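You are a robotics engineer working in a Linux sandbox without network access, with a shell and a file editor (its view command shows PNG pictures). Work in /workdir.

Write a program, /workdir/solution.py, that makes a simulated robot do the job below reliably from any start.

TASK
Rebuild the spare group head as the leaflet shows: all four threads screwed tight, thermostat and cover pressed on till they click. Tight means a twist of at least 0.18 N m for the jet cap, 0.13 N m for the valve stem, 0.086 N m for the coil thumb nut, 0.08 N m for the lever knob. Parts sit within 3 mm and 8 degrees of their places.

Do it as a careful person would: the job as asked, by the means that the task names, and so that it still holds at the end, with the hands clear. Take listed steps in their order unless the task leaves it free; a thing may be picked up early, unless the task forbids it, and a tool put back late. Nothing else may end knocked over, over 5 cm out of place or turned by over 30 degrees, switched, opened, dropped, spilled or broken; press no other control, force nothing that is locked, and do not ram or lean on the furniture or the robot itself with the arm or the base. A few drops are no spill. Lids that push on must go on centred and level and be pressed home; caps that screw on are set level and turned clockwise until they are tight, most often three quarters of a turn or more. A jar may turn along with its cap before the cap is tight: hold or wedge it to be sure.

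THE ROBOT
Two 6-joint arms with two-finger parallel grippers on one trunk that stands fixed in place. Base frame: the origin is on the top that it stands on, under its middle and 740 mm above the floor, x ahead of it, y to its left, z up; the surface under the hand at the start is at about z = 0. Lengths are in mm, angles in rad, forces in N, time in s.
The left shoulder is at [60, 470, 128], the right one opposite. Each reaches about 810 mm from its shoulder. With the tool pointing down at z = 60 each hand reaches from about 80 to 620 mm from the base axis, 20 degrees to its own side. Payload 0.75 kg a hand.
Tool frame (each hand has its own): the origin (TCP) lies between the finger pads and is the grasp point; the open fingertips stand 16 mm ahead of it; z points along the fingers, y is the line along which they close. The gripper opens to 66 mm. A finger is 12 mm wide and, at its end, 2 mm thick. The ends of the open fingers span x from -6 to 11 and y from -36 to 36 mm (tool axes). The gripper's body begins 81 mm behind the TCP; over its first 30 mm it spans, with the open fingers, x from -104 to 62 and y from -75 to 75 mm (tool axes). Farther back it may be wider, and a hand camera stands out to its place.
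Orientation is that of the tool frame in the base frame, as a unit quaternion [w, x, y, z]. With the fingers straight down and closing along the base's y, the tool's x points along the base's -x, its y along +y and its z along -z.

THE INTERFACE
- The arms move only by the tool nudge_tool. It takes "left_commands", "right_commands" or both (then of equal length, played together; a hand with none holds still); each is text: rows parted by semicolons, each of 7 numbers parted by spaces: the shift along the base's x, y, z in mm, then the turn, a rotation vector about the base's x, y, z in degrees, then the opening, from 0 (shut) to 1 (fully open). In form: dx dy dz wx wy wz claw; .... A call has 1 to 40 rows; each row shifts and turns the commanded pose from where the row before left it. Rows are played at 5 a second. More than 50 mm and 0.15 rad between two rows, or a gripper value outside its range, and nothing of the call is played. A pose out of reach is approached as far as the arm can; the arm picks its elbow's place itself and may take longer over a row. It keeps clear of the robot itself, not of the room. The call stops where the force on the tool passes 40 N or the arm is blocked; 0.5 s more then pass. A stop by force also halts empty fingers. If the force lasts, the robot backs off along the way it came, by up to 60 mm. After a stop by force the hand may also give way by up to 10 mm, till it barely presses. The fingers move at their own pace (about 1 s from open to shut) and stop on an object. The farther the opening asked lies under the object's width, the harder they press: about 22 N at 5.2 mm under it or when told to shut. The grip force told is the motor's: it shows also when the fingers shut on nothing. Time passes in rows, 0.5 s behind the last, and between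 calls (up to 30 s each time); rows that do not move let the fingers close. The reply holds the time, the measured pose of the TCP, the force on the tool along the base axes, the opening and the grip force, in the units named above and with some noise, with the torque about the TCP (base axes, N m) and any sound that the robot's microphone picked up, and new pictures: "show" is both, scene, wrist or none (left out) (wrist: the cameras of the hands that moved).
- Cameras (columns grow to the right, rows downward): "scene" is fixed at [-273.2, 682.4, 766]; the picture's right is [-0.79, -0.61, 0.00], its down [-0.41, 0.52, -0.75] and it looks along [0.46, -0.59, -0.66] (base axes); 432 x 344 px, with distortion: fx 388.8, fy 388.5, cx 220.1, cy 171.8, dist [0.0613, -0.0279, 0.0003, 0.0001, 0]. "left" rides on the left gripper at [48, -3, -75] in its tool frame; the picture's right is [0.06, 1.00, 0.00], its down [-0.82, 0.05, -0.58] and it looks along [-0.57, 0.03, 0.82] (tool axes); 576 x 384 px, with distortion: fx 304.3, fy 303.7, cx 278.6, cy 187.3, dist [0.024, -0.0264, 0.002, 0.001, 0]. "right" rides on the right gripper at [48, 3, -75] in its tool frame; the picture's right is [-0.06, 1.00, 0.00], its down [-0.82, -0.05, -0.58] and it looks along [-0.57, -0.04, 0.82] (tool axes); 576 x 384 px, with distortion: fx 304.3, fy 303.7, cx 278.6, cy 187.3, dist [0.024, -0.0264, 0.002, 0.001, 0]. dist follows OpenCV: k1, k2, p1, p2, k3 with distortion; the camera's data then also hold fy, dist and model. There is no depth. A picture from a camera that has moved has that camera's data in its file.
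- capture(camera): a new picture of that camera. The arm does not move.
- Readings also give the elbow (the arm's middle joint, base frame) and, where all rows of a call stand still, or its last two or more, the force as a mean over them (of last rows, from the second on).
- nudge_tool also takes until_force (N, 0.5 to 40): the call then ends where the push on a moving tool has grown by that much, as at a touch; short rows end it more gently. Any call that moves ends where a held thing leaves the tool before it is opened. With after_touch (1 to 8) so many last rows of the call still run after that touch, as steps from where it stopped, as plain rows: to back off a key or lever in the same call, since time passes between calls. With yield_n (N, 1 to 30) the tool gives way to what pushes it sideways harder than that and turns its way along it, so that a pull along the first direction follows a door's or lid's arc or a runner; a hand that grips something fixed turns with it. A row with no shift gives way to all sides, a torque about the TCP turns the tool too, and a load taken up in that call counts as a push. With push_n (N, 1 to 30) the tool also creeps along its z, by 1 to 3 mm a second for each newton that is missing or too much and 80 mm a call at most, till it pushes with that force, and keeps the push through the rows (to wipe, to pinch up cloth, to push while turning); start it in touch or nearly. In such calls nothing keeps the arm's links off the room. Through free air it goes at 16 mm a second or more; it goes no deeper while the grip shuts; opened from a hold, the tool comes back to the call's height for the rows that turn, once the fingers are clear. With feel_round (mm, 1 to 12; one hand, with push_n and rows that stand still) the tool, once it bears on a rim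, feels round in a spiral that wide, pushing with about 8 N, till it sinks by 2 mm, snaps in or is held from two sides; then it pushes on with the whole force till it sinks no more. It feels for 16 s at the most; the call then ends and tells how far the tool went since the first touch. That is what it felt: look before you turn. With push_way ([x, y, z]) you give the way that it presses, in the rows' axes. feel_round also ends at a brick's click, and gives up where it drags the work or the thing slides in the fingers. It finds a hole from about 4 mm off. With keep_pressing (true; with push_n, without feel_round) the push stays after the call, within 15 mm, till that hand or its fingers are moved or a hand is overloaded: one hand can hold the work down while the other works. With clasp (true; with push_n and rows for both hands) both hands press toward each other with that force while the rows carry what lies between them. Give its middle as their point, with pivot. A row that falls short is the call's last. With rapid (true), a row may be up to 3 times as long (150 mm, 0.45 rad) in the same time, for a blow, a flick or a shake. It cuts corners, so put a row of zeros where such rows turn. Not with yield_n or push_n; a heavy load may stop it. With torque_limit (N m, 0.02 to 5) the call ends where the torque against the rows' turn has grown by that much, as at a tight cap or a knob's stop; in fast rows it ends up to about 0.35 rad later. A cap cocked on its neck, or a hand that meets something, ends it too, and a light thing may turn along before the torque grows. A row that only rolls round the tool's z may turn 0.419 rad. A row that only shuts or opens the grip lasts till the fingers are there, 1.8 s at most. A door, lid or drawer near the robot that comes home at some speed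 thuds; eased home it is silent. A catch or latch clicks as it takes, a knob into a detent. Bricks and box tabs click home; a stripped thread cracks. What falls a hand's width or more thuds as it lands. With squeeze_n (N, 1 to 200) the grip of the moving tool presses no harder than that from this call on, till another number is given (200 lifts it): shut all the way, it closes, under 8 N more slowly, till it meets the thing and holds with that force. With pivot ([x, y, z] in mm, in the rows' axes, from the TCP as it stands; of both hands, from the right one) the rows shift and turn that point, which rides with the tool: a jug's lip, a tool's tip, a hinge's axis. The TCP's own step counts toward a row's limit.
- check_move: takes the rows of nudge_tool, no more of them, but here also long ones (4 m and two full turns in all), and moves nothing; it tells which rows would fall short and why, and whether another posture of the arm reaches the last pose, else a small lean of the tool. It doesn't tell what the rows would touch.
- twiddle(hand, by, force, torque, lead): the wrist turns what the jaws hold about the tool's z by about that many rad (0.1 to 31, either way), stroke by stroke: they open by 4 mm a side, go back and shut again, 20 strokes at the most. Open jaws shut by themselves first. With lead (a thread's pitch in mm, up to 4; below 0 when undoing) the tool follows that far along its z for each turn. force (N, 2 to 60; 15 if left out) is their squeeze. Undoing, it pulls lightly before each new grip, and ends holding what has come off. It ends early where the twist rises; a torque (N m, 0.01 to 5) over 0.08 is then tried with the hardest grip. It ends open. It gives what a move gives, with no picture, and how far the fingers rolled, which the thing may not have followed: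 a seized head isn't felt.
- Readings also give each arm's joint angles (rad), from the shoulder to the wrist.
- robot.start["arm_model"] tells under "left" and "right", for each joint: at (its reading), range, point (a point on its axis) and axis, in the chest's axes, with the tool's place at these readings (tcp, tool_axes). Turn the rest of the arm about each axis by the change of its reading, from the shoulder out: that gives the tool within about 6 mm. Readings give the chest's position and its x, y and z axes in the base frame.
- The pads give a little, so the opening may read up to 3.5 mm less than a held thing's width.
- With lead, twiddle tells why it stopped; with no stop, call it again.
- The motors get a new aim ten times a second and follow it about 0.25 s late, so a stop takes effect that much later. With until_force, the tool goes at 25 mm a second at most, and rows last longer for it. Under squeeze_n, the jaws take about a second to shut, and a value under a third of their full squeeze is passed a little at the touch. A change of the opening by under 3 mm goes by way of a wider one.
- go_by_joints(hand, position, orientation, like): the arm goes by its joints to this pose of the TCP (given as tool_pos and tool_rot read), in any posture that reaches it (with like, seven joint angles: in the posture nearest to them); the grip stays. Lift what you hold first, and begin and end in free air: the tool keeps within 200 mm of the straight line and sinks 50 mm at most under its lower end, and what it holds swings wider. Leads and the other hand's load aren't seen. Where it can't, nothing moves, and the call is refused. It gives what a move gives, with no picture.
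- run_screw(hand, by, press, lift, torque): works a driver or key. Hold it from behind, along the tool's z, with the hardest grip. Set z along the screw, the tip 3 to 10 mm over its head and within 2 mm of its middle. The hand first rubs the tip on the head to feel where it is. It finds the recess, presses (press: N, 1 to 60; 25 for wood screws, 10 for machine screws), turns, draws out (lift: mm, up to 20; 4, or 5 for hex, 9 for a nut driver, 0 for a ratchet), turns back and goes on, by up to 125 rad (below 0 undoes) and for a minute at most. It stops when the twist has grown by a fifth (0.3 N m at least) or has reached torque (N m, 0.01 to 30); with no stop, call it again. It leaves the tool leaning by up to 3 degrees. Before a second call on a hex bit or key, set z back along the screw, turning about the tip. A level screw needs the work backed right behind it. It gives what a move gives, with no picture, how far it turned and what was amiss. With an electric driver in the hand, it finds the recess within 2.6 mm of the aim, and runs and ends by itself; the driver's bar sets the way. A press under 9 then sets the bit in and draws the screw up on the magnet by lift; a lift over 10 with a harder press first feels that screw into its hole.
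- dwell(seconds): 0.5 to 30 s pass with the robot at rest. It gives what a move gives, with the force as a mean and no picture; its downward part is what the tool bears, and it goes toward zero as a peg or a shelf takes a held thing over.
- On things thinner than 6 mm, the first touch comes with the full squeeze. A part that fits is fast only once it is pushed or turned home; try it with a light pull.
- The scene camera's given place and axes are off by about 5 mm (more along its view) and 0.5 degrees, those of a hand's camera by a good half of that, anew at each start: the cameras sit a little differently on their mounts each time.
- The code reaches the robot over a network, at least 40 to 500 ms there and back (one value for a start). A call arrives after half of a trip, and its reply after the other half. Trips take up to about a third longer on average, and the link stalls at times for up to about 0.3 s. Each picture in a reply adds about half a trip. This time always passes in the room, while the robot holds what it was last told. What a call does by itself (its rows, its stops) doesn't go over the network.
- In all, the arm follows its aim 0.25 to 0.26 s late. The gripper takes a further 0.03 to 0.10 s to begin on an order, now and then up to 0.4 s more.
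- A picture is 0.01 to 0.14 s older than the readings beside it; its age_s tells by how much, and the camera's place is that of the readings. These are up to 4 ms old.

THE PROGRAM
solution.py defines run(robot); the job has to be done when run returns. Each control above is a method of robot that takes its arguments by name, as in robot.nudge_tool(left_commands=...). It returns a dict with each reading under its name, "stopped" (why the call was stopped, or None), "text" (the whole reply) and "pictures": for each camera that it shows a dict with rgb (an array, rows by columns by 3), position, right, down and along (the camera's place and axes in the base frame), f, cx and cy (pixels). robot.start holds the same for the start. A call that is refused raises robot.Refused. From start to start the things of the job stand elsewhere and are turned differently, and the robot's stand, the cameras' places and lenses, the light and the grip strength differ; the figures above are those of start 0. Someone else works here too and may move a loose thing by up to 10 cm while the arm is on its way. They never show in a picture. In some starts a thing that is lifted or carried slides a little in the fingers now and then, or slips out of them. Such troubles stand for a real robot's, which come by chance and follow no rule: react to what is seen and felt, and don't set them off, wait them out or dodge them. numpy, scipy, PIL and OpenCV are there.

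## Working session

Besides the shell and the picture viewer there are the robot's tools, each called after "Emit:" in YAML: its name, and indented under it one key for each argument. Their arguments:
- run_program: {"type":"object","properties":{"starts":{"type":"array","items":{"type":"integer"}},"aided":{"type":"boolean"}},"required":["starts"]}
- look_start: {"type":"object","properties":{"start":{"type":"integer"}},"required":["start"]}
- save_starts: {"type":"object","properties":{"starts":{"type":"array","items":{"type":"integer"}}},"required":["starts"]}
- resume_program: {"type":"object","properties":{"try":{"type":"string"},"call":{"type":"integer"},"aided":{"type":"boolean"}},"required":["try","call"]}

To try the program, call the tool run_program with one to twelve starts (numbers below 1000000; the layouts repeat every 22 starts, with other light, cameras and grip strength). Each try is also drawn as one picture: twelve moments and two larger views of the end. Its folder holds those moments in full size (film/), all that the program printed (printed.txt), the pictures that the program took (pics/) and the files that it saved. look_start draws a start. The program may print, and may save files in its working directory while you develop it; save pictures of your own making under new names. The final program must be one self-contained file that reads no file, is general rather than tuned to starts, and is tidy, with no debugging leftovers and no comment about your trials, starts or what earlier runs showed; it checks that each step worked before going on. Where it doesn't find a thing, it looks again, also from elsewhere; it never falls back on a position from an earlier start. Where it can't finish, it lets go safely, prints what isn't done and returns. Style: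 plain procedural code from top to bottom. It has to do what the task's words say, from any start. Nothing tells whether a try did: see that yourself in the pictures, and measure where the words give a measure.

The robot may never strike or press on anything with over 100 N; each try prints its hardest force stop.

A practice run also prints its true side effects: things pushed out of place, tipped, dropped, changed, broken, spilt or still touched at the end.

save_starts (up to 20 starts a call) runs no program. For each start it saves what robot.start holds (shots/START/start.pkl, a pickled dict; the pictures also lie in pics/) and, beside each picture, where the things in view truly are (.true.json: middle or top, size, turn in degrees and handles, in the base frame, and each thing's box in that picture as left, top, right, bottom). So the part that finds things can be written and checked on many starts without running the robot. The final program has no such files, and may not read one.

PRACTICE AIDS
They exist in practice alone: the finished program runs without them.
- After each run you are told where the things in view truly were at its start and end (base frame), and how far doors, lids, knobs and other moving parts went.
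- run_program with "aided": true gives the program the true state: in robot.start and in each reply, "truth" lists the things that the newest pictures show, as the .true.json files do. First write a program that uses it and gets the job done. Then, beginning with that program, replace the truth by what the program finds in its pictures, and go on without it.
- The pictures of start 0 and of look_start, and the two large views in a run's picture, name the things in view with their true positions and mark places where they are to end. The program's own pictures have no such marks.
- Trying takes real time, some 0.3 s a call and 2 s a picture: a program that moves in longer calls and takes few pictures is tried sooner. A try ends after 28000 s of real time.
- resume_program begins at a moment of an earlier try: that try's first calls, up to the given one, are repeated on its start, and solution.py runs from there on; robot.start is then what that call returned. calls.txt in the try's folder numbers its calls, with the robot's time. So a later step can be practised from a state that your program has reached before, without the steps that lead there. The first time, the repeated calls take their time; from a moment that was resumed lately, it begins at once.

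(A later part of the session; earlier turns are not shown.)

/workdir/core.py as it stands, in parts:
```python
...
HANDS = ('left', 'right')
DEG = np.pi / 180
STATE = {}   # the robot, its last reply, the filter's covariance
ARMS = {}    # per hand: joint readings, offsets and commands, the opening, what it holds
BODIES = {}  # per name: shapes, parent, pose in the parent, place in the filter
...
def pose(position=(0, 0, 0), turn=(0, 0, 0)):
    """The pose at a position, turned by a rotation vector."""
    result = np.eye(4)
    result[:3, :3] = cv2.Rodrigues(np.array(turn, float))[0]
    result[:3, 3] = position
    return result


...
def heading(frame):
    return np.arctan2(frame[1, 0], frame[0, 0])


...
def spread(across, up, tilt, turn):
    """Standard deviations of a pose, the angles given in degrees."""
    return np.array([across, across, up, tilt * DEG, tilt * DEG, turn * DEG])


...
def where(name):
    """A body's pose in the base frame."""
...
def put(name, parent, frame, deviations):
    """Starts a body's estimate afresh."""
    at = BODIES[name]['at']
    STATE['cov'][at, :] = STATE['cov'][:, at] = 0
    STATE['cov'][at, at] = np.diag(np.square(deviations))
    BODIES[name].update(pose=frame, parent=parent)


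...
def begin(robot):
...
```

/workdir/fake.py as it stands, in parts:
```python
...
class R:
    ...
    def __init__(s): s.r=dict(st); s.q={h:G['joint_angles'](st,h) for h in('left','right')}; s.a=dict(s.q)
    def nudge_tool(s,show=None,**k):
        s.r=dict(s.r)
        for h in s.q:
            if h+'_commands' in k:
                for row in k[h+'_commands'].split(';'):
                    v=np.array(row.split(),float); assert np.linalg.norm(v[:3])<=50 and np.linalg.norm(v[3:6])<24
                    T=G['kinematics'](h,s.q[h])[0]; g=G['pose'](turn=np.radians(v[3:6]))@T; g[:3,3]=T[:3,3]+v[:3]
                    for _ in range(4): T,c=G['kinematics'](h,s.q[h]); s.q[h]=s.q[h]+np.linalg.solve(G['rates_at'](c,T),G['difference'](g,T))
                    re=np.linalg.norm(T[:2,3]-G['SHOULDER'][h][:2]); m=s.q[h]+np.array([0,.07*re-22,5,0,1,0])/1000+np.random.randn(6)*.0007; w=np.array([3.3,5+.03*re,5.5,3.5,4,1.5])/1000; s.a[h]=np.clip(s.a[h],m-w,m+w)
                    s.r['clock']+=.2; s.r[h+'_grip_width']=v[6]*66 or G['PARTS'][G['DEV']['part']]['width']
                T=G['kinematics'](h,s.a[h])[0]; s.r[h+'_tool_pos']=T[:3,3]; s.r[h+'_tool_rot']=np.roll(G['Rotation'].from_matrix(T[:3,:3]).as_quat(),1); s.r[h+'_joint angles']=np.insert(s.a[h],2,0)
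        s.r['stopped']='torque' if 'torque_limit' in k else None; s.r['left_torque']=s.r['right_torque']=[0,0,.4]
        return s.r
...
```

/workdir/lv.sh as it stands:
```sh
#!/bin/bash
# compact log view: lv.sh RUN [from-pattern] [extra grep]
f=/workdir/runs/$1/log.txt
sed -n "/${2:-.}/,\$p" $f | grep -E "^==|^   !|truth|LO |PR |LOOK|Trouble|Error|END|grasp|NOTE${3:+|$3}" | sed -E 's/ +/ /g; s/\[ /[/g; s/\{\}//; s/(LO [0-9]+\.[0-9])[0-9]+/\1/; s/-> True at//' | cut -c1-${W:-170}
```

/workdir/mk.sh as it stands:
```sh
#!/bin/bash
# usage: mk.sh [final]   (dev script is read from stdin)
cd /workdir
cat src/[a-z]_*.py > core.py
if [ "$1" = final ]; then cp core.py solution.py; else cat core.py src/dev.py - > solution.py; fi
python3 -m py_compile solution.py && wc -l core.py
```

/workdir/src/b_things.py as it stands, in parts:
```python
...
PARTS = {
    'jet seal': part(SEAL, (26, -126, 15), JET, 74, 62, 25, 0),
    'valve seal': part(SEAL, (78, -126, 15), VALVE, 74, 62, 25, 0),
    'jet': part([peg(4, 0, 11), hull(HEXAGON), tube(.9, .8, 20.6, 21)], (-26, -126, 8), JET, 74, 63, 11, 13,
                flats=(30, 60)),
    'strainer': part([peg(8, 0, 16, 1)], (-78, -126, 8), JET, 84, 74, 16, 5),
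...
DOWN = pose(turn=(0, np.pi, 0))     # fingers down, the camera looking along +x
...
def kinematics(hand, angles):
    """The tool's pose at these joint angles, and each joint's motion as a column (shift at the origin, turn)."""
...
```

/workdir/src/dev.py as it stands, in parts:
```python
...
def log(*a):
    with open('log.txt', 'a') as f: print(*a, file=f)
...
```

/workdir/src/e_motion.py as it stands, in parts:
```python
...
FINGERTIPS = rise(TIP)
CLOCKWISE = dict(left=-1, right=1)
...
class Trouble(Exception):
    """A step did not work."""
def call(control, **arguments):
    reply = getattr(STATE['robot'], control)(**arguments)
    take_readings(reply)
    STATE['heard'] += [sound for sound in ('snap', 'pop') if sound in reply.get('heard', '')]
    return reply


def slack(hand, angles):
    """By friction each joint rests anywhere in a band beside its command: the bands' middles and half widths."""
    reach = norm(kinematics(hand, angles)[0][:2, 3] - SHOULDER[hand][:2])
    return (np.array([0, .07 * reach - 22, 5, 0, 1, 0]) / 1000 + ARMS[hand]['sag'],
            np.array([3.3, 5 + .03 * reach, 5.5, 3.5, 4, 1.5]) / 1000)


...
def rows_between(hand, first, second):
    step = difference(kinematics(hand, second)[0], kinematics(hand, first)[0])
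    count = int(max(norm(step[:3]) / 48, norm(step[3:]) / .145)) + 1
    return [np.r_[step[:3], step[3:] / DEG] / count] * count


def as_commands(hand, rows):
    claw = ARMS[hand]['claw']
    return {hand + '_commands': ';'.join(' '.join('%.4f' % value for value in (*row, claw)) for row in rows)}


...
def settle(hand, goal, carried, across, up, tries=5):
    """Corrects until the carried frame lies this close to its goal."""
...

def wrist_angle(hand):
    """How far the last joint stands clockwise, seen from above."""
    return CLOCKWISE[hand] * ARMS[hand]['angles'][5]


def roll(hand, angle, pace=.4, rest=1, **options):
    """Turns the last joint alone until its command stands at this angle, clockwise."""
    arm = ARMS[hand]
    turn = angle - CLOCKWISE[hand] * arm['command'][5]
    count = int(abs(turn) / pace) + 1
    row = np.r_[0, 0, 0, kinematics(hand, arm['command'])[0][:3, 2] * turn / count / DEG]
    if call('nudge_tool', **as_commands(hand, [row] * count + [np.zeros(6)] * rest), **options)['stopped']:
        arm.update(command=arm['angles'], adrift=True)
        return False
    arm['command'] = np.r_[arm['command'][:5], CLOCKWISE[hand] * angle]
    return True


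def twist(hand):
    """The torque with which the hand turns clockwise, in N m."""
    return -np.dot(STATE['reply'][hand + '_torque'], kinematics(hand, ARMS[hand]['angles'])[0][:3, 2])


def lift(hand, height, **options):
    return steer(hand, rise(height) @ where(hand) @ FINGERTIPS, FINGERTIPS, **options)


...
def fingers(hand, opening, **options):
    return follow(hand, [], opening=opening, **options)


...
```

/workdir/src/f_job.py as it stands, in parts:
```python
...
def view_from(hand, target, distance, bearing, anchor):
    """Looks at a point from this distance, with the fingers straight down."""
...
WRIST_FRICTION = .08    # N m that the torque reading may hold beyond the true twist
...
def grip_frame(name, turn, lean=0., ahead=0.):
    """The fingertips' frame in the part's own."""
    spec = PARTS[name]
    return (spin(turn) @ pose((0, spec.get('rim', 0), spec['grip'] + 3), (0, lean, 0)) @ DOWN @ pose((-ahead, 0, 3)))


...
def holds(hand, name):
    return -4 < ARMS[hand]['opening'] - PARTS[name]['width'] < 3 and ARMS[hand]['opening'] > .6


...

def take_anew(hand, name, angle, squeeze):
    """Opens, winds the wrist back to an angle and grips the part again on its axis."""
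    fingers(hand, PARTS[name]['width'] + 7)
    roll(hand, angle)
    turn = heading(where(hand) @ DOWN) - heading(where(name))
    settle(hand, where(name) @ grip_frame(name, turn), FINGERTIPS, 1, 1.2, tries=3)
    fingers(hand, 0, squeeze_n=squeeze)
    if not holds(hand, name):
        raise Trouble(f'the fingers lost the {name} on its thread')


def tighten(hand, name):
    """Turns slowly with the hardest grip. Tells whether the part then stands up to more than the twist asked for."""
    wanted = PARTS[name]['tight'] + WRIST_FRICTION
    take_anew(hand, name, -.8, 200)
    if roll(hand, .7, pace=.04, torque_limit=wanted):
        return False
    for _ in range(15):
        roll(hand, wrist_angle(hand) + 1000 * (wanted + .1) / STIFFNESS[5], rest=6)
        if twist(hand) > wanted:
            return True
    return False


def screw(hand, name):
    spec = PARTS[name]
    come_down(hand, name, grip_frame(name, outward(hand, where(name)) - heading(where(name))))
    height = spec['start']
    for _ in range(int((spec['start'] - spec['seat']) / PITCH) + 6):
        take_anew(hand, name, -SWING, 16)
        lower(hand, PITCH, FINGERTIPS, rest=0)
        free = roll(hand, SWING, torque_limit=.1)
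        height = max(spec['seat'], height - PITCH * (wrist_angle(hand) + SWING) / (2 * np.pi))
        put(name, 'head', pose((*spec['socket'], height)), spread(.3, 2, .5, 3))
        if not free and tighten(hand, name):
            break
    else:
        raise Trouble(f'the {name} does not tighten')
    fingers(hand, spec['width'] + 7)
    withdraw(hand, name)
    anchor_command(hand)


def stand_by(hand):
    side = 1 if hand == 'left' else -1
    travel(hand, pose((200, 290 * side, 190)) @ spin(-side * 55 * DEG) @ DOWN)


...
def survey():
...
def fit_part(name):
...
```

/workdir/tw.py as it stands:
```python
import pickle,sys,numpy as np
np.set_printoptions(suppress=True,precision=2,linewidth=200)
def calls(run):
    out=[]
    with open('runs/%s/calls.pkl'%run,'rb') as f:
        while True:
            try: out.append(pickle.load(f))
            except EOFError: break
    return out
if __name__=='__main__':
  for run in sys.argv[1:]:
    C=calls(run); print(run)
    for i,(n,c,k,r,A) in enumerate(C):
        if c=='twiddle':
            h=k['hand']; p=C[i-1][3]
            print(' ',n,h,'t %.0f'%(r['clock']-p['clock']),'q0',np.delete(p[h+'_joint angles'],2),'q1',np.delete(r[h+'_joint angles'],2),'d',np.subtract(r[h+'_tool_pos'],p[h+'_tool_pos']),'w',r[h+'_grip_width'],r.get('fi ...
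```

Emit:
run_program:
  starts: [0,1,2,4]
  aided: true

```text
start 0: the program ran to its end; ended at 255 s after 130 calls; force stops 0; side effects: none; picture: runs/016_start0/film.png
truly, at the start (base frame, mm): spare group head middle [143.0, 5.0, 50.0], turned -90.0 degrees; red seal middle [12.0, 239.0, 17.0], turned -90.0 degrees; red seal middle [12.0, 187.0, 17.0], turned -90.0 degrees; brass jet middle [12.0, 291.0, 19.0], turned -90.0 degrees; mesh strainer middle [12.0, 343.0, 16.0], turned -90.0 degrees; valve plunger middle [68.0, 291.0, 25.0], turned -90.0 degrees; valve spring middle [68.0, 239.0, 15.0], turned -90.0 degrees; heater cartridge middle [124.0, 343.0, 27.0], turned -90.0 degrees; heater cartridge middle [124.0, 291.0, 27.0], turned -90.0 degrees; temperature probe middle [124.0, 239.0, 28.0], turned -90.0 degrees; chrome jacket middle [220.0, -245.0, 48.0], turned -90.0 degrees; jet cap middle [68.0, 343.0, 23.0], turned -90.0 degrees; valve stem middle [68.0, 187.0, 38.0], turned -90.0 degrees; safety thermostat middle [124.0, 187.0, 18.0], turned -90.0 degrees; coil thumb nut middle [190.0, 210.0, 14.0], turned -90.0 degrees; group cover middle [62.0, -231.0, 25.0], turned -90.0 degrees
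truly, at the end (base frame, mm): spare group head middle [143.0, 5.0, 50.0], turned -90.0 degrees; red seal middle [142.0, -6.0, 64.0], turned -96.0 degrees; red seal middle [12.0, 188.0, 17.0], turned -90.0 degrees; brass jet middle [12.0, 292.0, 19.0], turned -90.0 degrees; mesh strainer middle [12.0, 344.0, 16.0], turned -90.0 degrees; valve plunger middle [68.0, 292.0, 25.0], turned -90.0 degrees; valve spring middle [68.0, 240.0, 15.0], turned -90.0 degrees; heater cartridge middle [124.0, 344.0, 27.0], turned -90.0 degrees; heater cartridge middle [124.0, 292.0, 27.0], turned -90.0 degrees; temperature probe middle [124.0, 240.0, 28.0], turned -90.0 degrees; thick washer middle [190.0, 270.0, 17.0], turned -90.0 degrees; chrome jacket middle [220.0, -245.0, 48.0], turned -90.0 degrees; jet cap middle [143.0, -6.0, 81.0], turned -124.0 degrees; valve stem middle [68.0, 188.0, 38.0], turned -90.0 degrees; safety thermostat middle [124.0, 188.0, 18.0], turned -90.0 degrees; coil thumb nut middle [190.0, 210.0, 14.0], turned -90.0 degrees

start 1: the program ran to its end; ended at 358 s after 213 calls; force stops 0; side effects: spare stem is still touched; picture: runs/016_start1/film.png
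truly, at the start (base frame, mm): spare group head middle [147.0, 15.0, 50.0], turned -81.0 degrees; red seal middle [12.0, 239.0, 17.0], turned -90.0 degrees; red seal middle [12.0, 187.0, 17.0], turned -90.0 degrees; mesh strainer middle [12.0, 343.0, 16.0], turned -90.0 degrees; valve plunger middle [68.0, 291.0, 25.0], turned -90.0 degrees; heater cartridge middle [124.0, 343.0, 27.0], turned -90.0 degrees; heater cartridge middle [124.0, 291.0, 27.0], turned -90.0 degrees; temperature probe middle [124.0, 239.0, 28.0], turned -90.0 degrees; thick washer middle [190.0, 270.0, 17.0], turned -90.0 degrees; chrome jacket middle [215.0, -245.0, 48.0], turned -94.0 degrees; jet cap middle [68.0, 343.0, 23.0], turned -90.0 degrees; valve stem middle [68.0, 187.0, 38.0], turned -90.0 degrees; safety thermostat middle [124.0, 187.0, 18.0], turned -90.0 degrees; coil thumb nut middle [190.0, 210.0, 14.0], turned -90.0 degrees; group cover middle [58.0, -220.0, 25.0], turned -94.0 degrees; lever knob middle [260.0, 210.0, 27.0], turned -90.0 degrees
truly, at the end (base frame, mm): spare group head middle [147.0, 15.0, 50.0], turned -81.0 degrees; red seal middle [12.0, 240.0, 17.0], turned -90.0 degrees; red seal middle [140.0, 58.0, 64.0], turned -83.0 degrees; mesh strainer middle [12.0, 344.0, 16.0], turned -90.0 degrees; valve plunger middle [68.0, 291.0, 25.0], turned -90.0 degrees; valve spring middle [68.0, 239.0, 15.0], turned -90.0 degrees; heater cartridge middle [124.0, 343.0, 27.0], turned -90.0 degrees; heater cartridge middle [124.0, 291.0, 27.0], turned -90.0 degrees; temperature probe middle [124.0, 239.0, 28.0], turned -90.0 degrees; solenoid coil middle [190.0, 333.0, 24.0], turned -90.0 degrees; thick washer middle [190.0, 270.0, 17.0], turned -90.0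 degrees; chrome jacket middle [215.0, -245.0, 48.0], turned -94.0 degrees; jet cap middle [68.0, 343.0, 23.0], turned -90.0 degrees; valve stem middle [140.0, 59.0, 96.0], turned -102.0 degrees; safety thermostat middle [124.0, 187.0, 18.0], turned -90.0 degrees; coil thumb nut middle [190.0, 210.0, 14.0], turned -90.0 degrees
mmands(hand, [row] * count + [np.zeros(6)] * rest), **options)['stopped']:
       ~~~~^^^^^^^^^^^^^^^^^^^^^^^^^^^^^^^^^^^^^^^^^^^^^^^^^^^^^^^^^^^^^^^^^^^^^^^^^^^^^^^^^^^^
  File "solution.py", line 1152, in g
    r = f(*a, **k); after(r, *a, **k); return r
  File "solution.py", line 614, in call
    reply = getattr(STATE['robot'], control)(**arguments)
    return self._answer()
           ~~~~~~~~~~~~^^
Refused: the rows must be a list of 1 to 40 entries

start 2: the program ran to its end; ended at 350 s after 188 calls; force stops 0; side effects: none; picture: runs/016_start2/film.png
truly, at the start (base frame, mm): spare group head middle [175.0, 12.0, 50.0], turned -85.0 degrees; red seal middle [12.0, 239.0, 17.0], turned -90.0 degrees; red seal middle [12.0, 187.0, 17.0], turned -90.0 degrees; brass jet middle [12.0, 291.0, 19.0], turned -90.0 degrees; mesh strainer middle [12.0, 343.0, 16.0], turned -90.0 degrees; valve plunger middle [68.0, 291.0, 25.0], turned -90.0 degrees; valve spring middle [68.0, 239.0, 15.0], turned -90.0 degrees; heater cartridge middle [124.0, 343.0, 27.0], turned -90.0 degrees; heater cartridge middle [124.0, 291.0, 27.0], turned -90.0 degrees; temperature probe middle [124.0, 239.0, 28.0], turned -90.0 degrees; solenoid coil middle [190.0, 333.0, 24.0], turned -90.0 degrees; thick washer middle [190.0, 270.0, 17.0], turned -90.0 degrees; chrome jacket middle [217.0, -240.0, 48.0], turned -91.0 degrees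; jet cap middle [68.0, 343.0, 23.0], turned -90.0 degrees; valve stem middle [68.0, 187.0, 38.0], turned -90.0 degrees; safety thermostat middle [124.0, 187.0, 18.0], turned -90.0 degrees
truly, at the end (base frame, mm): spare group head middle [175.0, 12.0, 50.0], turned -85.0 degrees; red seal middle [12.0, 239.0, 17.0], turned -90.0 degrees; red seal middle [12.0, 187.0, 17.0], turned -90.0 degrees; brass jet middle [12.0, 291.0, 19.0], turned -90.0 degrees; mesh strainer middle [12.0, 343.0, 16.0], turned -90.0 degrees; valve plunger middle [68.0, 291.0, 25.0], turned -90.0 degrees; valve spring middle [68.0, 239.0, 15.0], turned -90.0 degrees; heater cartridge middle [124.0, 343.0, 27.0], turned -90.0 degrees; heater cartridge middle [124.0, 291.0, 27.0], turned -90.0 degrees; temperature probe middle [124.0, 239.0, 28.0], turned -90.0 degrees; solenoid coil middle [190.0, 333.0, 24.0], turned -90.0 degrees; thick washer middle [190.0, 270.0, 17.0], turned -90.0 degrees; chrome jacket middle [173.0, 30.0, 90.0], turned -88.0 degrees; jet cap middle [68.0, 343.0, 23.0], turned -90.0 degrees; valve stem middle [68.0, 187.0, 38.0], turned -90.0 degrees; safety thermostat middle [124.0, 187.0, 18.0], turned -90.0 degrees

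start 4: the program ran to its end; ended at 196 s after 95 calls; force stops 0; side effects: none; picture: runs/016_start4/film.png
truly, at the start (base frame, mm): spare group head middle [160.0, -15.0, 50.0], turned -88.0 degrees; red seal middle [12.0, 239.0, 17.0], turned -90.0 degrees; red seal middle [12.0, 187.0, 17.0], turned -90.0 degrees; mesh strainer middle [12.0, 343.0, 16.0], turned -90.0 degrees; valve plunger middle [68.0, 291.0, 25.0], turned -90.0 degrees; heater cartridge middle [124.0, 343.0, 27.0], turned -90.0 degrees; heater cartridge middle [124.0, 291.0, 27.0], turned -90.0 degrees; temperature probe middle [124.0, 239.0, 28.0], turned -90.0 degrees; solenoid coil middle [190.0, 333.0, 24.0], turned -90.0 degrees; thick washer middle [190.0, 270.0, 17.0], turned -90.0 degrees; chrome jacket middle [224.0, -247.0, 48.0], turned -91.0 degrees; jet cap middle [68.0, 343.0, 23.0], turned -90.0 degrees; valve stem middle [68.0, 187.0, 38.0], turned -90.0 degrees; safety thermostat middle [124.0, 187.0, 18.0], turned -90.0 degrees; coil thumb nut middle [190.0, 210.0, 14.0], turned -90.0 degrees; group cover middle [67.0, -230.0, 25.0], turned -91.0 degrees
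truly, at the end (base frame, mm): spare group head middle [160.0, -15.0, 50.0], turned -88.0 degrees; red seal middle [13.0, 241.0, 17.0], turned -90.0 degrees; red seal middle [158.0, 28.0, 64.0], turned -89.0 degrees; brass jet middle [13.0, 293.0, 19.0], turned -90.0 degrees; mesh strainer middle [13.0, 345.0, 16.0], turned -90.0 degrees; valve plunger middle [69.0, 293.0, 25.0], turned -90.0 degrees; heater cartridge middle [125.0, 345.0, 27.0], turned -90.0 degrees; heater cartridge middle [125.0, 293.0, 27.0], turned -90.0 degrees; temperature probe middle [125.0, 241.0, 28.0], turned -90.0 degrees; solenoid coil middle [191.0, 334.0, 24.0], turned -90.0 degrees; thick washer middle [191.0, 271.0, 17.0], turned -90.0 degrees; chrome jacket middle [224.0, -247.0, 48.0], turned -91.0 degrees; jet cap middle [69.0, 345.0, 23.0], turned -90.0 degrees; valve stem middle [158.0, 29.0, 96.0], turned -100.0 degrees; safety thermostat middle [124.0, 189.0, 18.0], turned -90.0 degrees; coil thumb nut middle [190.0, 211.0, 14.0], turned -90.0 degrees
```

```bash
cd /workdir; for r in 0 4; do echo "#### $r"; W=150 ./lv.sh 016_start$r "== screw" " RO " | sed 's/-> //; s/nudge_tool//' | cut -c1-135 | head -48; done
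```

```text
#### 0
== screw left jet cap call 44 t 104
 LOOK 21 call 45 head 0.68/426 jet_cap 0.72/119
 truth jet cap [29. 0. 85.] tilt 0 yaw -91.0 [70.0, 100.0] est [28.63 -0.14 86.36] 
 51 RO -2.75 t116 True -2.742 tw -0.02 w33.6 tip [-0.74 -1.8 81.13] F [-0.4, 0.9, -0.1] (-91.0, 0, 70.0)
 56 l LO 1.2 t122  [-0.29 -0.2 71.36] tilt [-1.07 0.24] +++-0+ w26.4 F[0.4, 2.4, 3.5]
 57 RO 2.75 t126 True 2.741 tw 0.05 w26.4 tip [0.29 0.95 83.58] F [0.4, -1.3, 7.5] (-44.0, 0, 69.0)
 59 RO -2.75 t131 True -2.748 tw -0.03 w33.7 tip [-0.13 -1.87 79.72] F [-0.2, -1.5, 1.3] (-44.0, 0, 69.0)
 63 l LO 1.2 t136  [0. -0. 68.91] tilt [-0. -0.] -+-0-- w25.9 F[-1.9, 3.2, 11.2]
 64 RO 2.75 t139 True 2.749 tw 0.02 w25.9 tip [-0.22 0.35 82.89] F [-2.0, 4.2, 7.3] (3.0, 0, 68.0)
 66 RO -2.75 t145 True -2.740 tw 0.02 w33.7 tip [1.23 1.97 81.39] F [-0.5, 1.4, 0.3] (3.0, 0, 68.0)
 71 l LO 1.2 t150  [0. -0. 67.81] tilt [-0. -0.] ++--0+ w26.7 F[-0.7, 1.6, 8.2]
 72 RO 2.75 t154 True 2.747 tw 0.04 w26.4 tip [-0.31 0.4 80.05] F [-1.8, 4.4, 4.0] (49.0, 0, 67.0)
 74 RO -2.75 t160 True -2.745 tw -0.01 w33.5 tip [1.32 -0.43 78.96] F [-0.4, -0.3, 1.0] (49.0, 0, 67.0)
 78 l LO 1.2 t164  [0. -0. 66.72] tilt [-0. -0.] ++000+ w25.5 F[0.2, 6.7, 3.1]
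 ! 79  {'torque_limit': 0.1} stopped in row 10 (left hand): the torque grew by the amount asked; the commanded pose is now the measured
 79 RO 2.75 t167 False 0.141 tw -0.03 w25.9 tip [-3.51 -0.08 80.89] F [-1.1, 2.9, 2.3] (-116.0, 0, 66.0)
 81 RO -0.80 t169 True -0.815 tw -0.01 w33.9 tip [-1.95 1.49 84.09] F [-1.3, 5.6, -0.3] (-116.0, 0, 66.0)
 ! 86  {'torque_limit': 0.26} stopped in row 29 (left hand): the torque grew by the amount asked; the commanded pose is now the measure
 86 RO 0.70 t184 False 0.290 tw 0.00 w26.3 tip [-1.18 0.34 85.63] F [-0.7, 1.8, -5.0] (-118.0, 0, 66.0)
 87 RO 0.33 t186 True 0.303 tw 0.17 w26.2 tip [-1.35 0.42 85.69] F [-0.6, 2.1, -4.1] (-118.0, 0, 66.0)
 88 RO 0.34 t188 True 0.315 tw 0.18 w26.2 tip [-1.46 0.39 85.65] F [0.2, -0.6, 5.8] (-118.0, 0, 66.0)
 89 RO 0.35 t190 True 0.324 tw 0.18 w26.2 tip [-1.51 0.41 85.68] F [-1.3, -1.5, 4.3] (-118.0, 0, 66.0)
 90 RO 0.36 t192 True 0.335 tw 0.20 w26.2 tip [-1.64 0.35 85.73] F [0.1, 2.8, -3.4] (-119.0, 0, 66.0)
 91 RO 0.37 t194 True 0.345 tw 0.22 w26.2 tip [-1.58 0.41 85.68] F [-0.4, 0.7, 6.5] (-119.0, 0, 66.0)
 92 RO 0.38 t196 True 0.360 tw 0.19 w26.2 tip [-1.59 0.49 85.72] F [-0.3, 2.8, -0.1] (-119.0, 0, 66.0)
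 93 RO 0.40 t198 True 0.368 tw 0.18 w26.2 tip [-1.76 0.31 85.52] F [-0.1, -0.6, 4.5] (-120.0, 0, 66.0)
 94 RO 0.40 t200 True 0.375 tw 0.18 w26.2 tip [-1.76 0.31 85.52] F [-0.2, 0.8, 1.5] (-120.0, 0, 66.0)
 95 RO 0.41 t202 True 0.386 tw 0.16 w26.3 tip [-1.93 0.35 85.52] F [0.4, 2.3, -5.3] (-120.0, 0, 66.0)
 96 RO 0.42 t204 True 0.396 tw 0.22 w26.3 tip [-2.02 0.39 85.5 ] F [0.6, 0.2, 4.5] (-120.0, 0, 66.0)
 97 RO 0.43 t206 True 0.401 tw 0.20 w26.2 tip [-2.1 0.41 85.49] F [-0.1, 5.2, -0.9] (-121.0, 0, 66.0)
 98 RO 0.44 t208 True 0.411 tw 0.22 w26.2 tip [-2.09 0.42 85.5 ] F [-1.2, 2.1, 1.3] (-121.0, 0, 66.0)
 99 RO 0.45 t210 True 0.421 tw 0.20 w26.2 tip [-2.09 0.49 85.45] F [-0.1, 1.6, 1.6] (-121.0, 0, 66.0)
 100 RO 0.46 t212 True 0.427 tw 0.24 w26.2 tip [-2.16 0.52 85.5 ] F [-1.2, 4.3, -0.7] (-122.0, 0, 66.0)
 101 RO 0.46 t214 True 0.436 tw 0.18 w26.2 tip [-2.08 0.49 85.54] F [0.3, 1.9, 1.9] (-122.0, 0, 66.0)
 103 RO -2.75 t218 True -2.754 tw -0.03 w33.1 tip [-3.04 -1.23 89.99] F [-0.8, 3.4, -0.7] (-122.0, 0, 66.0)
 108 l LO 1.2 t224  [-0. 0. 66.14] tilt [-0. -0.] +0+0-- w26.5 F[0.2, 2.4, 9.1]
 ! 109  {'torque_limit': 0.1} stopped in row 3 (left hand): the torque grew by the amount asked; the commanded pose is now the measured
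 109 RO 2.75 t225 False -2.257 tw -0.06 w26.6 tip [-0.26 -0.16 71.14] F [0.5, -1.1, -0.8] (-122.0, 0, 66.0)
 111 RO -0.80 t228 True -0.808 tw -0.02 w33.7 tip [-1.33 -1.73 76.13] F [-1.5, 4.3, 0.0] (-122.0, 0, 66.0)
 ! 116  {'torque_limit': 0.26} stopped in row 3 (left hand): the torque grew by the amount asked; the commanded pose is now the measure
 116 RO 0.70 t234 False -0.740 tw -0.06 w26.0 tip [-0.91 -0.81 79.51] F [-1.3, 0.0, 0.5] (-122.0, 0, 66.0)
 117 RO -0.70 t236 True -0.721 tw 0.23 w26.0 tip [-0.98 -0.97 79.57] F [-0.3, 0.3, -0.1] (-122.0, 0, 66.0)
 118 RO -0.69 t238 True -0.708 tw 0.24 w26.0 tip [-1.13 -0.92 79.53] F [-0.2, 1.0, -0.1] (-123.0, 0, 66.0)
 119 RO -0.67 t240 True -0.695 tw 0.26 w26.0 tip [-0.97 -1. 79.43] F [0.1, -1.8, 1.9] (-123.0, 0, 66.0)
 120 RO -0.66 t242 True -0.683 tw 0.24 w25.6 tip [-1.14 -1.01 79.41] F [-0.5, 2.4, 0.2] (-123.0, 0, 66.0)
 121 RO -0.65 t244 True -0.668 tw 0.24 w25.6 tip [-1.1 -0.99 79.43] F [-0.8, 1.2, 0.7] (-124.0, 0, 66.0)
 122 RO -0.63 t246 True -0.653 tw 0.24 w25.7 tip [-1.24 -1.1 79.45] F [-0.2, 1.3, 0.0] (-124.0, 0, 66.0)
 123 RO -0.62 t248 True -0.640 tw 0.26 w25.7 tip [-1.4 -1.18 79.42] F [0.0, -1.9, 3.0] (-124.0, 0, 66.0)
#### 4
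== screw left valve stem call 42 t 106
 LOOK 21 call 43 head 0.67/668 valve_stem 0.67/151
 truth valve stem [-25.04 -0.46 100. ] tilt 0 yaw -88.0 [70.0, 130.0] est [-25.67 0.1 99.9 ] 
 50 RO -2.75 t121 True -2.744 tw 0.02 w33.5 tip [0.81 1.31 73.99] F [-1.1, 0.8, 0.7] (-88.0, 0, 70.0)
 53 l LO 1.2 t124  [0.41 0.09 70.15] tilt [-0.54 0.02] 0++0-- w26.5 F[-0.4, 3.9, 4.3]
 54 RO 2.75 t128 True 2.745 tw 0.02 w26.5 tip [0.74 0.2 72.27] F [0.0, 2.7, 3.0] (-42.0, 0, 69.0)
 56 RO -2.75 t134 True -2.744 tw -0.00 w33.6 tip [-0.71 -0.4 68.37] F [1.0, -0.9, -0.1] (-42.0, 0, 69.0)
 61 l LO 1.2 t139  [0. -0. 68.91] tilt [-0. 0.] +++0-0 w25.6 F[-0.9, 0.3, 8.4]
 62 RO 2.75 t143 True 2.746 tw 0.01 w25.6 tip [0.3 0.05 71.53] F [-1.4, 3.5, 2.0] (5.0, 0, 68.0)
 64 RO -2.75 t148 True -2.746 tw -0.03 w33.9 tip [0.21 -1.26 69.85] F [-1.1, 0.3, 1.3] (5.0, 0, 68.0)
 69 l LO 1.2 t154  [0. 0. 67.81] tilt [-0. 0.] 0++0++ w26.5 F[-0.2, -1.8, 10.4]
 70 RO 2.75 t158 True 2.747 tw 0.04 w26.5 tip [0.36 0.08 70.4 ] F [1.3, -2.6, 7.2] (52.0, 0, 66.0)
 72 RO -2.75 t163 True -2.748 tw -0.05 w33.7 tip [-1.75 -1.23 67.07] F [0.5, 1.3, -0.2] (52.0, 0, 66.0)
 76 l LO 1.2 t167  [0. 0. 66.72] tilt [-0. 0.] ++000+ w25.9 F[-1.5, 7.2, 4.7]
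 ! 77  {'torque_limit': 0.1} stopped in row 9 (left hand): the torque grew by the amount asked; the commanded pose is now the measured 
 77 RO 2.75 t170 False -0.102 tw -0.01 w26.7 tip [-0.27 -0.42 70.74] F [-0.5, -1.8, 0.5] (-99.0, 0, 66.0)
 79 RO -0.80 t172 True -0.820 tw -0.02 w34.1 tip [-2.22 0.01 70.83] F [-0.6, 3.6, -1.2] (-99.0, 0, 66.0)
 ! 84  {'torque_limit': 0.21000000000000002} stopped in row 5 (left hand): the torque grew by the amount asked; the commanded pose is n
 84 RO 0.70 t179 False -0.678 tw -0.19 w25.7 tip [1.01 0.94 71.06] F [0.2, 0.6, -2.0] (-99.0, 0, 66.0)
 85 RO -0.65 t181 True -0.675 tw 0.16 w25.7 tip [1.03 0.85 71.06] F [0.3, 1.0, -0.5] (-99.0, 0, 66.0)
 86 RO -0.64 t183 True -0.670 tw 0.15 w25.7 tip [1.04 0.85 71.06] F [-0.3, 0.4, 0.4] (-99.0, 0, 66.0)
 87 RO -0.64 t185 True -0.666 tw 0.19 w25.7 tip [1.04 0.89 71.07] F [-1.4, 0.4, -2.5] (-100.0, 0, 66.0)
 88 RO -0.63 t187 True -0.660 tw 0.15 w25.7 tip [0.93 0.84 71. ] F [0.5, 0.9, -1.3] (-100.0, 0, 66.0)
 89 RO -0.63 t189 True -0.655 tw 0.22 w25.7 tip [0.95 0.84 71.1 ] F [0.4, 0.5, -2.4] (-100.0, 0, 66.0)
 LOOK 22 call 92 head 0.70/565 valve_seal 0.30/8 valve_stem 0.57/151
 truth valve stem [-25.04 -0.46 96. ] tilt 0 yaw -100.0 [66.0, 126.0] est [-25.79 -0.12 96.06] 
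END calls 93 clock 195.8 cpu 16.764161393
```

```bash
cd /workdir; sed -n '/== screw/,$p' runs/016_start0/log.txt | grep -E "^  (4[5-9]|[5-7][0-9]|8[0-6]|10[2-9]|11[0-6]) " | sed -E 's/ +/ /g; s/rot.*lead//; s/F.*//' | cut -c1-90 | paste - - | column -t -s$'\t' | cut -c1-200
```

```text
bash: column: command not found
```

```bash
cd /workdir; python3 - <<'E'
from tw import *
C=calls('016_start0')
for n,c,k,r,A in C:
    if 49<=n<=68 or 100<=n<=110:
        a=A['left']; print(n,'t%.0f'%r['clock'],'q',np.round(1000*(a['angles']-C[48][4]['left']['angles']))[:5],'prevcmd',np.round(1000*(a['command']-C[48][4]['left']['angles']))[:5],'sag',np.round(1000*a['sag'])[:5],'q6 %.2f'%a['angles'][5],r['left_grip_width'])
E
for r in 2; do W=150 ./lv.sh 016_start$r "== screw" " RO " | sed 's/-> //; s/nudge_tool//' | grep -v "LO " | cut -c1-100 | head -40; done
```

```text
49 t113 q [0. 0. 0. 0. 0.] prevcmd [ 2. -4. -6.  4.  5.] sag [ 1. 10.  3. -0. -4.] q6 -0.02 36.6
50 t114 q [-0.  1.  4.  1. -6.] prevcmd [ 2. -4.  0.  4. -4.] sag [ 1. 10.  1. -0. -3.] q6 -0.02 33.6
51 t116 q [ 1.  3.  7.  5. -7.] prevcmd [ 2. -4.  0.  4. -4.] sag [ 1. 10.  1. -0. -3.] q6 2.74 33.6
52 t117 q [-7.  3.  3.  5.  4.] prevcmd [ 2. -4.  0.  4. -4.] sag [ 1. 10.  1. -0. -3.] q6 2.74 33.6
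53 t118 q [ -3.   4. -16.   6.  18.] prevcmd [ -7.  -4. -20.   4.  16.] sag [-2. 10.  9. -0. -5.] q6 2.74 33.6
54 t119 q [ -2.   5. -10.   6.   8.] prevcmd [  2.  -4. -28.   4.  18.] sag [-2. 10.  4. -0. -2.] q6 2.74 33.6
55 t121 q [-3.  4. -9.  6.  7.] prevcmd [  2.  -4. -13.   4.   9.] sag [-2. 10.  4. -0. -3.] q6 2.73 26.4
56 t122 q [-3.  4. -9.  6.  6.] prevcmd [  2.  -4. -13.   4.   9.] sag [-2. 10.  4. -0. -3.] q6 2.73 26.4
57 t126 q [-1.  6. -7. -3.  4.] prevcmd [  2.   4. -13.   4.   9.] sag [-2. 10.  4. -0. -3.] q6 -2.74 26.4
58 t127 q [-2.  7. -9. -1.  8.] prevcmd [  2.   4. -13.   4.   9.] sag [-2. 10.  4. -0. -3.] q6 -2.74 33.7
59 t131 q [ 1. 13. -5.  6.  4.] prevcmd [  2.   4. -13.   4.   9.] sag [-2. 10.  4. -0. -3.] q6 2.75 33.7
60 t132 q [ -3.  13. -10.   4.  17.] prevcmd [  2.   4. -13.   4.   9.] sag [-2. 10.  4. -0. -3.] q6 2.75 33.7
61 t133 q [ -4.  14. -20.   5.  23.] prevcmd [ -5.   4. -30.   4.  23.] sag [-2. 10.  7. -0. -3.] q6 2.75 33.7
62 t135 q [ -4.  14. -21.   6.  23.] prevcmd [ -5.   4. -34.   4.  23.] sag [-2. 10.  5. -0. -3.] q6 2.75 25.9
63 t136 q [ -4.  14. -21.   6.  23.] prevcmd [ -5.   4. -34.   4.  23.] sag [-2. 10.  5. -0. -3.] q6 2.75 25.9
64 t139 q [ -4.  17. -23.   6.  25.] prevcmd [ -5.  14. -34.   4.  23.] sag [-2. 10.  5. -0. -3.] q6 -2.75 25.9
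65 t141 q [ -4.  18. -24.   6.  29.] prevcmd [ -5.  14. -34.   4.  23.] sag [-2. 10.  5. -0. -3.] q6 -2.75 33.7
66 t145 q [ -7.  21. -24.   6.  18.] prevcmd [ -5.  14. -34.   4.  23.] sag [-2. 10.  5. -0. -3.] q6 2.74 33.7
67 t146 q [ -2.  21. -24.   4.  20.] prevcmd [ -5.  14. -34.   4.  23.] sag [-2. 10.  5. -0. -3.] q6 2.74 33.7
68 t147 q [ -1.  22. -25.   9.  29.] prevcmd [  2.  14. -34.   4.  31.] sag [-1. 10.  5. -0. -5.] q6 2.74 33.7
100 t212 q [-10.  10. -20.  18.  31.] prevcmd [ -8.  11. -22.  15.  29.] sag [-2.  8. -5. -1. -6.] q6 -0.43 26.2
101 t214 q [-10.  10. -20.  17.  31.] prevcmd [ -8.  11. -22.  15.  29.] sag [-2.  8. -5. -1. -6.] q6 -0.44 26.2
102 t215 q [-10.  10. -20.  18.  28.] prevcmd [ -8.  11. -22.  15.  29.] sag [-2.  8. -5. -1. -6.] q6 -0.45 33.1
103 t218 q [ -4.  29. -66.  11.  92.] prevcmd [ -8.  11. -22.  15.  29.] sag [-2.  8. -5. -1. -6.] q6 2.75 33.1
104 t219 q [  5.  36. -85.  -7. 100.] prevcmd [ -8.  11. -22.  15.  29.] sag [-2.  8. -5. -1. -6.] q6 2.77 33.1
105 t220 q [ -2.  36. -51.  -7.  51.] prevcmd [ 10.  11. -79. -10. 101.] sag [-2.  8. -5. -1. -6.] q6 2.77 33.1
106 t221 q [  4.  36. -47.  -8.  50.] prevcmd [  1.  11. -39. -10.  50.] sag [-4.  8. -9. -1. -5.] q6 2.77 33.1
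107 t223 q [  3.  36. -47.  -9.  49.] prevcmd [  9.  11. -36. -10.  50.] sag [ -3.   8. -10.  -1.  -5.] q6 2.76 26.4
108 t224 q [  4.  47. -49. -12.  50.] prevcmd [  9.  11. -36. -10.  50.] sag [ -3.   8. -10.  -1.  -5.] q6 2.77 26.5
109 t225 q [  5.  57. -49. -12.  50.] prevcmd [  9.  38. -36. -10.  50.] sag [ -3.   8. -10.  -1.  -5.] q6 2.26 26.6
110 t226 q [  5.  57. -47. -12.  44.] prevcmd [  5.  57. -49. -12.  50.] sag [ -3.   8. -10.  -1.  -5.] q6 2.27 33.7
== screw right lever knob call 54 t 119
 LOOK 21 call 55 head 0.67/321 lever_knob 0.63/95
 59 RO -2.75 t129 True -2.743 tw -0.01 w31.4 tip [-0.75 -1.92 114.96] F [-0.9, -1.9, 0.1]
 64 RO 2.75 t137 True 2.748 tw 0.04 w24.1 tip [-0.06 0.11 115.98] F [-1.6, -4.5, 2.0]
 66 RO -2.75 t141 True -2.745 tw 0.02 w30.9 tip [-0.47 0.81 114.44] F [-1.3, -2.4, 0.1]
 69 RO 2.75 t147 True 2.750 tw -0.02 w24.6 tip [-0.84 0.01 113.08] F [-1.2, -3.0, 0.5]
 71 RO -2.75 t152 True -2.741 tw -0.01 w31.4 tip [-0.91 0.14 111.48] F [-1.1, -2.9, -1.3]
 76 RO 2.75 t160 True 2.744 tw 0.07 w23.6 tip [-0.83 -0.09 113.14] F [-2.0, -5.2, -0.1]
 78 RO -2.75 t165 True -2.742 tw -0.03 w31.1 tip [-1.33 0.43 113. ] F [-0.8, -3.5, -0.8]
 83 RO 2.75 t172 True 2.749 tw 0.00 w24.4 tip [-0.72 -0.32 110.01] F [0.2, -0.6, 1.5]
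 85 RO -2.75 t177 True -2.742 tw 0.00 w31.4 tip [0.16 -0.25 107.88] F [-0.3, -0.4, 0.0]
 89 RO 2.75 t184 True 2.748 tw 0.05 w24.2 tip [-0.04 0.07 109.58] F [-1.8, -5.3, 1.2]
 91 RO -2.75 t188 True -2.738 tw -0.02 w31.2 tip [-0.27 0.67 109.5 ] F [-1.0, -2.2, 0.1]
 94 RO 2.75 t195 True 2.753 tw 0.02 w23.5 tip [-0.06 -0.27 105.69] F [0.1, -0.1, 1.7]
 96 RO -2.75 t199 True -2.736 tw -0.02 w31.6 tip [-0.26 -0.11 105.44] F [-0.7, -0.9, -0.4]
 ! 101  {'torque_limit': 0.1} stopped in row 15 (right hand): the torque grew by the amount asked; t
 101 RO 2.75 t207 False 2.459 tw -0.18 w24.1 tip [-0.46 0.27 108.1 ] F [0.7, -0.6, 0.7]
 103 RO -0.80 t211 True -0.808 tw 0.00 w31.1 tip [1.87 0.31 110.56] F [-1.7, -3.9, -0.7]
 ! 108  {'torque_limit': 0.16} stopped in row 5 (right hand): the torque grew by the amount asked; t
 108 RO 0.70 t217 False -0.674 tw -0.09 w23.7 tip [-0.02 0.66 106.82] F [-0.7, -1.5, -0.1]
 109 RO -0.65 t219 True -0.668 tw 0.07 w23.7 tip [0.07 0.68 106.77] F [-0.5, -2.8, 0.0]
 110 RO -0.64 t221 True -0.668 tw 0.12 w23.7 tip [0.06 0.66 106.77] F [-1.0, -2.4, -0.1]
 111 RO -0.64 t223 True -0.667 tw 0.09 w23.7 tip [0.15 0.64 106.8 ] F [-1.4, -2.2, -0.3]
 112 RO -0.64 t225 True -0.665 tw 0.16 w23.7 tip [0.19 0.62 106.78] F [0.7, 1.5, 0.0]
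 113 RO -0.64 t227 True -0.665 tw 0.09 w23.7 tip [0.13 0.66 106.83] F [0.4, 1.7, 0.4]
 114 RO -0.64 t229 True -0.664 tw 0.08 w23.7 tip [0.12 0.63 106.84] F [1.7, 0.6, 0.8]
 115 RO -0.64 t231 True -0.660 tw 0.16 w23.7 tip [0.08 0.69 106.85] F [0.9, -2.2, -0.5]
 116 RO -0.63 t233 True -0.658 tw 0.15 w23.7 tip [0.07 0.66 106.86] F [-1.3, -1.3, -0.3]
 117 RO -0.63 t235 True -0.658 tw 0.13 w23.7 tip [0.08 0.68 106.86] F [-0.4, -2.0, 0.5]
 118 RO -0.63 t237 True -0.658 tw 0.11 w23.7 tip [0.05 0.69 106.81] F [-0.2, -2.8, 0.5]
 119 RO -0.63 t239 True -0.656 tw 0.15 w23.7 tip [0.14 0.66 106.75] F [-0.3, -1.0, 0.5]
 120 RO -0.63 t241 True -0.656 tw 0.13 w23.7 tip [0.2 0.63 106.81] F [0.5, -1.6, 0.7]
 121 RO -0.63 t243 True -0.655 tw 0.09 w23.7 tip [0.22 0.68 106.81] F [-0.4, -1.0, -0.2]
 122 RO -0.63 t245 True -0.655 tw 0.09 w23.7 tip [0.22 0.68 106.81] F [0.2, -1.8, 0.9]
 123 RO -0.63 t247 True -0.655 tw 0.09 w23.7 tip [0.22 0.68 106.81] F [-0.4, -1.0, 0.3]
 125 RO -2.75 t251 True -2.772 tw -0.01 w31.8 tip [1.5 -1.11 108.5 ] F [-0.6, -3.0, -0.3]
 ! 131  {'torque_limit': 0.1} stopped in row 2 (right hand): the torque grew by the amount asked; th
 131 RO 2.75 t257 False -2.704 tw -0.10 w23.9 tip [-1.43 -0.06 112.44] F [-0.3, 0.9, 0.8]
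 133 RO -0.80 t260 True -0.806 tw 0.03 w31.2 tip [1. 0.75 114.94] F [-0.3, -4.1, -0.4]
 ! 138  {'torque_limit': 0.16} stopped in row 5 (right hand): the torque grew by the amount asked; t
```

```bash
cd /workdir; python3 - <<'E'
p='src/e_motion.py'; s=open(p).read()
a=s.index('def roll('); b=s.index('def twist(')
s=s[:a]+'''def roll(hand, angle, **options):
    """Turns the last joint alone until its command stands at this angle, clockwise."""
    arm = ARMS[hand]
    turn = angle - CLOCKWISE[hand] * arm['command'][5]
    count = int(abs(turn) / .4) + 1
    row = np.r_[0, 0, 0, kinematics(hand, arm['command'])[0][:3, 2] * turn / count / DEG]
    stopped = call('nudge_tool', **as_commands(hand, [row] * count), **options)['stopped']
    arm['command'] = arm['angles'] if stopped else np.r_[arm['command'][:5], CLOCKWISE[hand] * angle]
    return not stopped


'''+s[b:]
s=s.replace('''def wrist_angle(''','''def ease(hand):
    """Sets each command to the middle of its joint's band, where the arm neither pushes nor creeps."""
    arm = ARMS[hand]
    aim = arm['angles'] - slack(hand, arm['angles'])[0]
    stopped = call('nudge_tool', **as_commands(hand, rows_between(hand, arm['command'], aim)))['stopped']
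    arm['command'] = arm['angles'] if stopped else aim


def wrist_angle(''')
open(p,'w').write(s)
p='src/f_job.py'; s=open(p).read()
a=s.index('def take_anew('); b=s.index('def screw(')
s=s[:a]+'''def take_anew(hand, name, angle, squeeze):
    """Opens, winds the wrist back to an angle and grips the part again on its axis."""
    ease(hand)
    fingers(hand, PARTS[name]['width'] + 7, rest=1)
    roll(hand, angle)
    turn = heading(where(hand) @ DOWN) - heading(where(name))
    settle(hand, where(name) @ grip_frame(name, turn), FINGERTIPS, 2.2, 2, tries=3)
    fingers(hand, 0, squeeze_n=squeeze)
    if not holds(hand, name):
        raise Trouble(f'the fingers lost the {name} on its thread')


def tighten(hand, name):
    """Turns in small steps with the hardest grip. Tells whether the twist rose above what is asked for."""
    take_anew(hand, name, -.8, 200)
    wanted, readings = PARTS[name]['tight'] + WRIST_FRICTION, [0]
    for angle in np.arange(-.77, .8, .03):
        roll(hand, angle)
        readings.append(twist(hand))
        if min(readings[-2:]) > wanted:
            return True
    return np.sort(readings)[-3] > wanted


'''+s[b:]
s=s.replace('''        raise Trouble(f'the {name} does not tighten')
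''','''        raise Trouble(f'the {name} does not tighten')
    ease(hand)
''')
open(p,'w').write(s)
E
./mk.sh <<'E'
def script(robot):
    begin(robot); survey()
    for name in PARTS:
        try: fit_part(name)
        except Trouble as t:
            hand = STATE['working']; log('NOTE Trouble', name, t); print(name, t)
            if BODIES[name]['parent'] in HANDS: put(name, 'mat', pose((0, 0, -100)), spread(.1, .1, .1, .1))
            fingers(hand, 45); lift(hand, 40)
            view_from(hand, where('head')[:3, 3], 300, -60 * DEG if hand == 'left' else 60 * DEG, 'head')
            if hand == 'left': view_from('left', where('mat')[:3, 3], 300, -60 * DEG, 'mat')
    stand_by('right')
E
```

```text
1147 core.py
```

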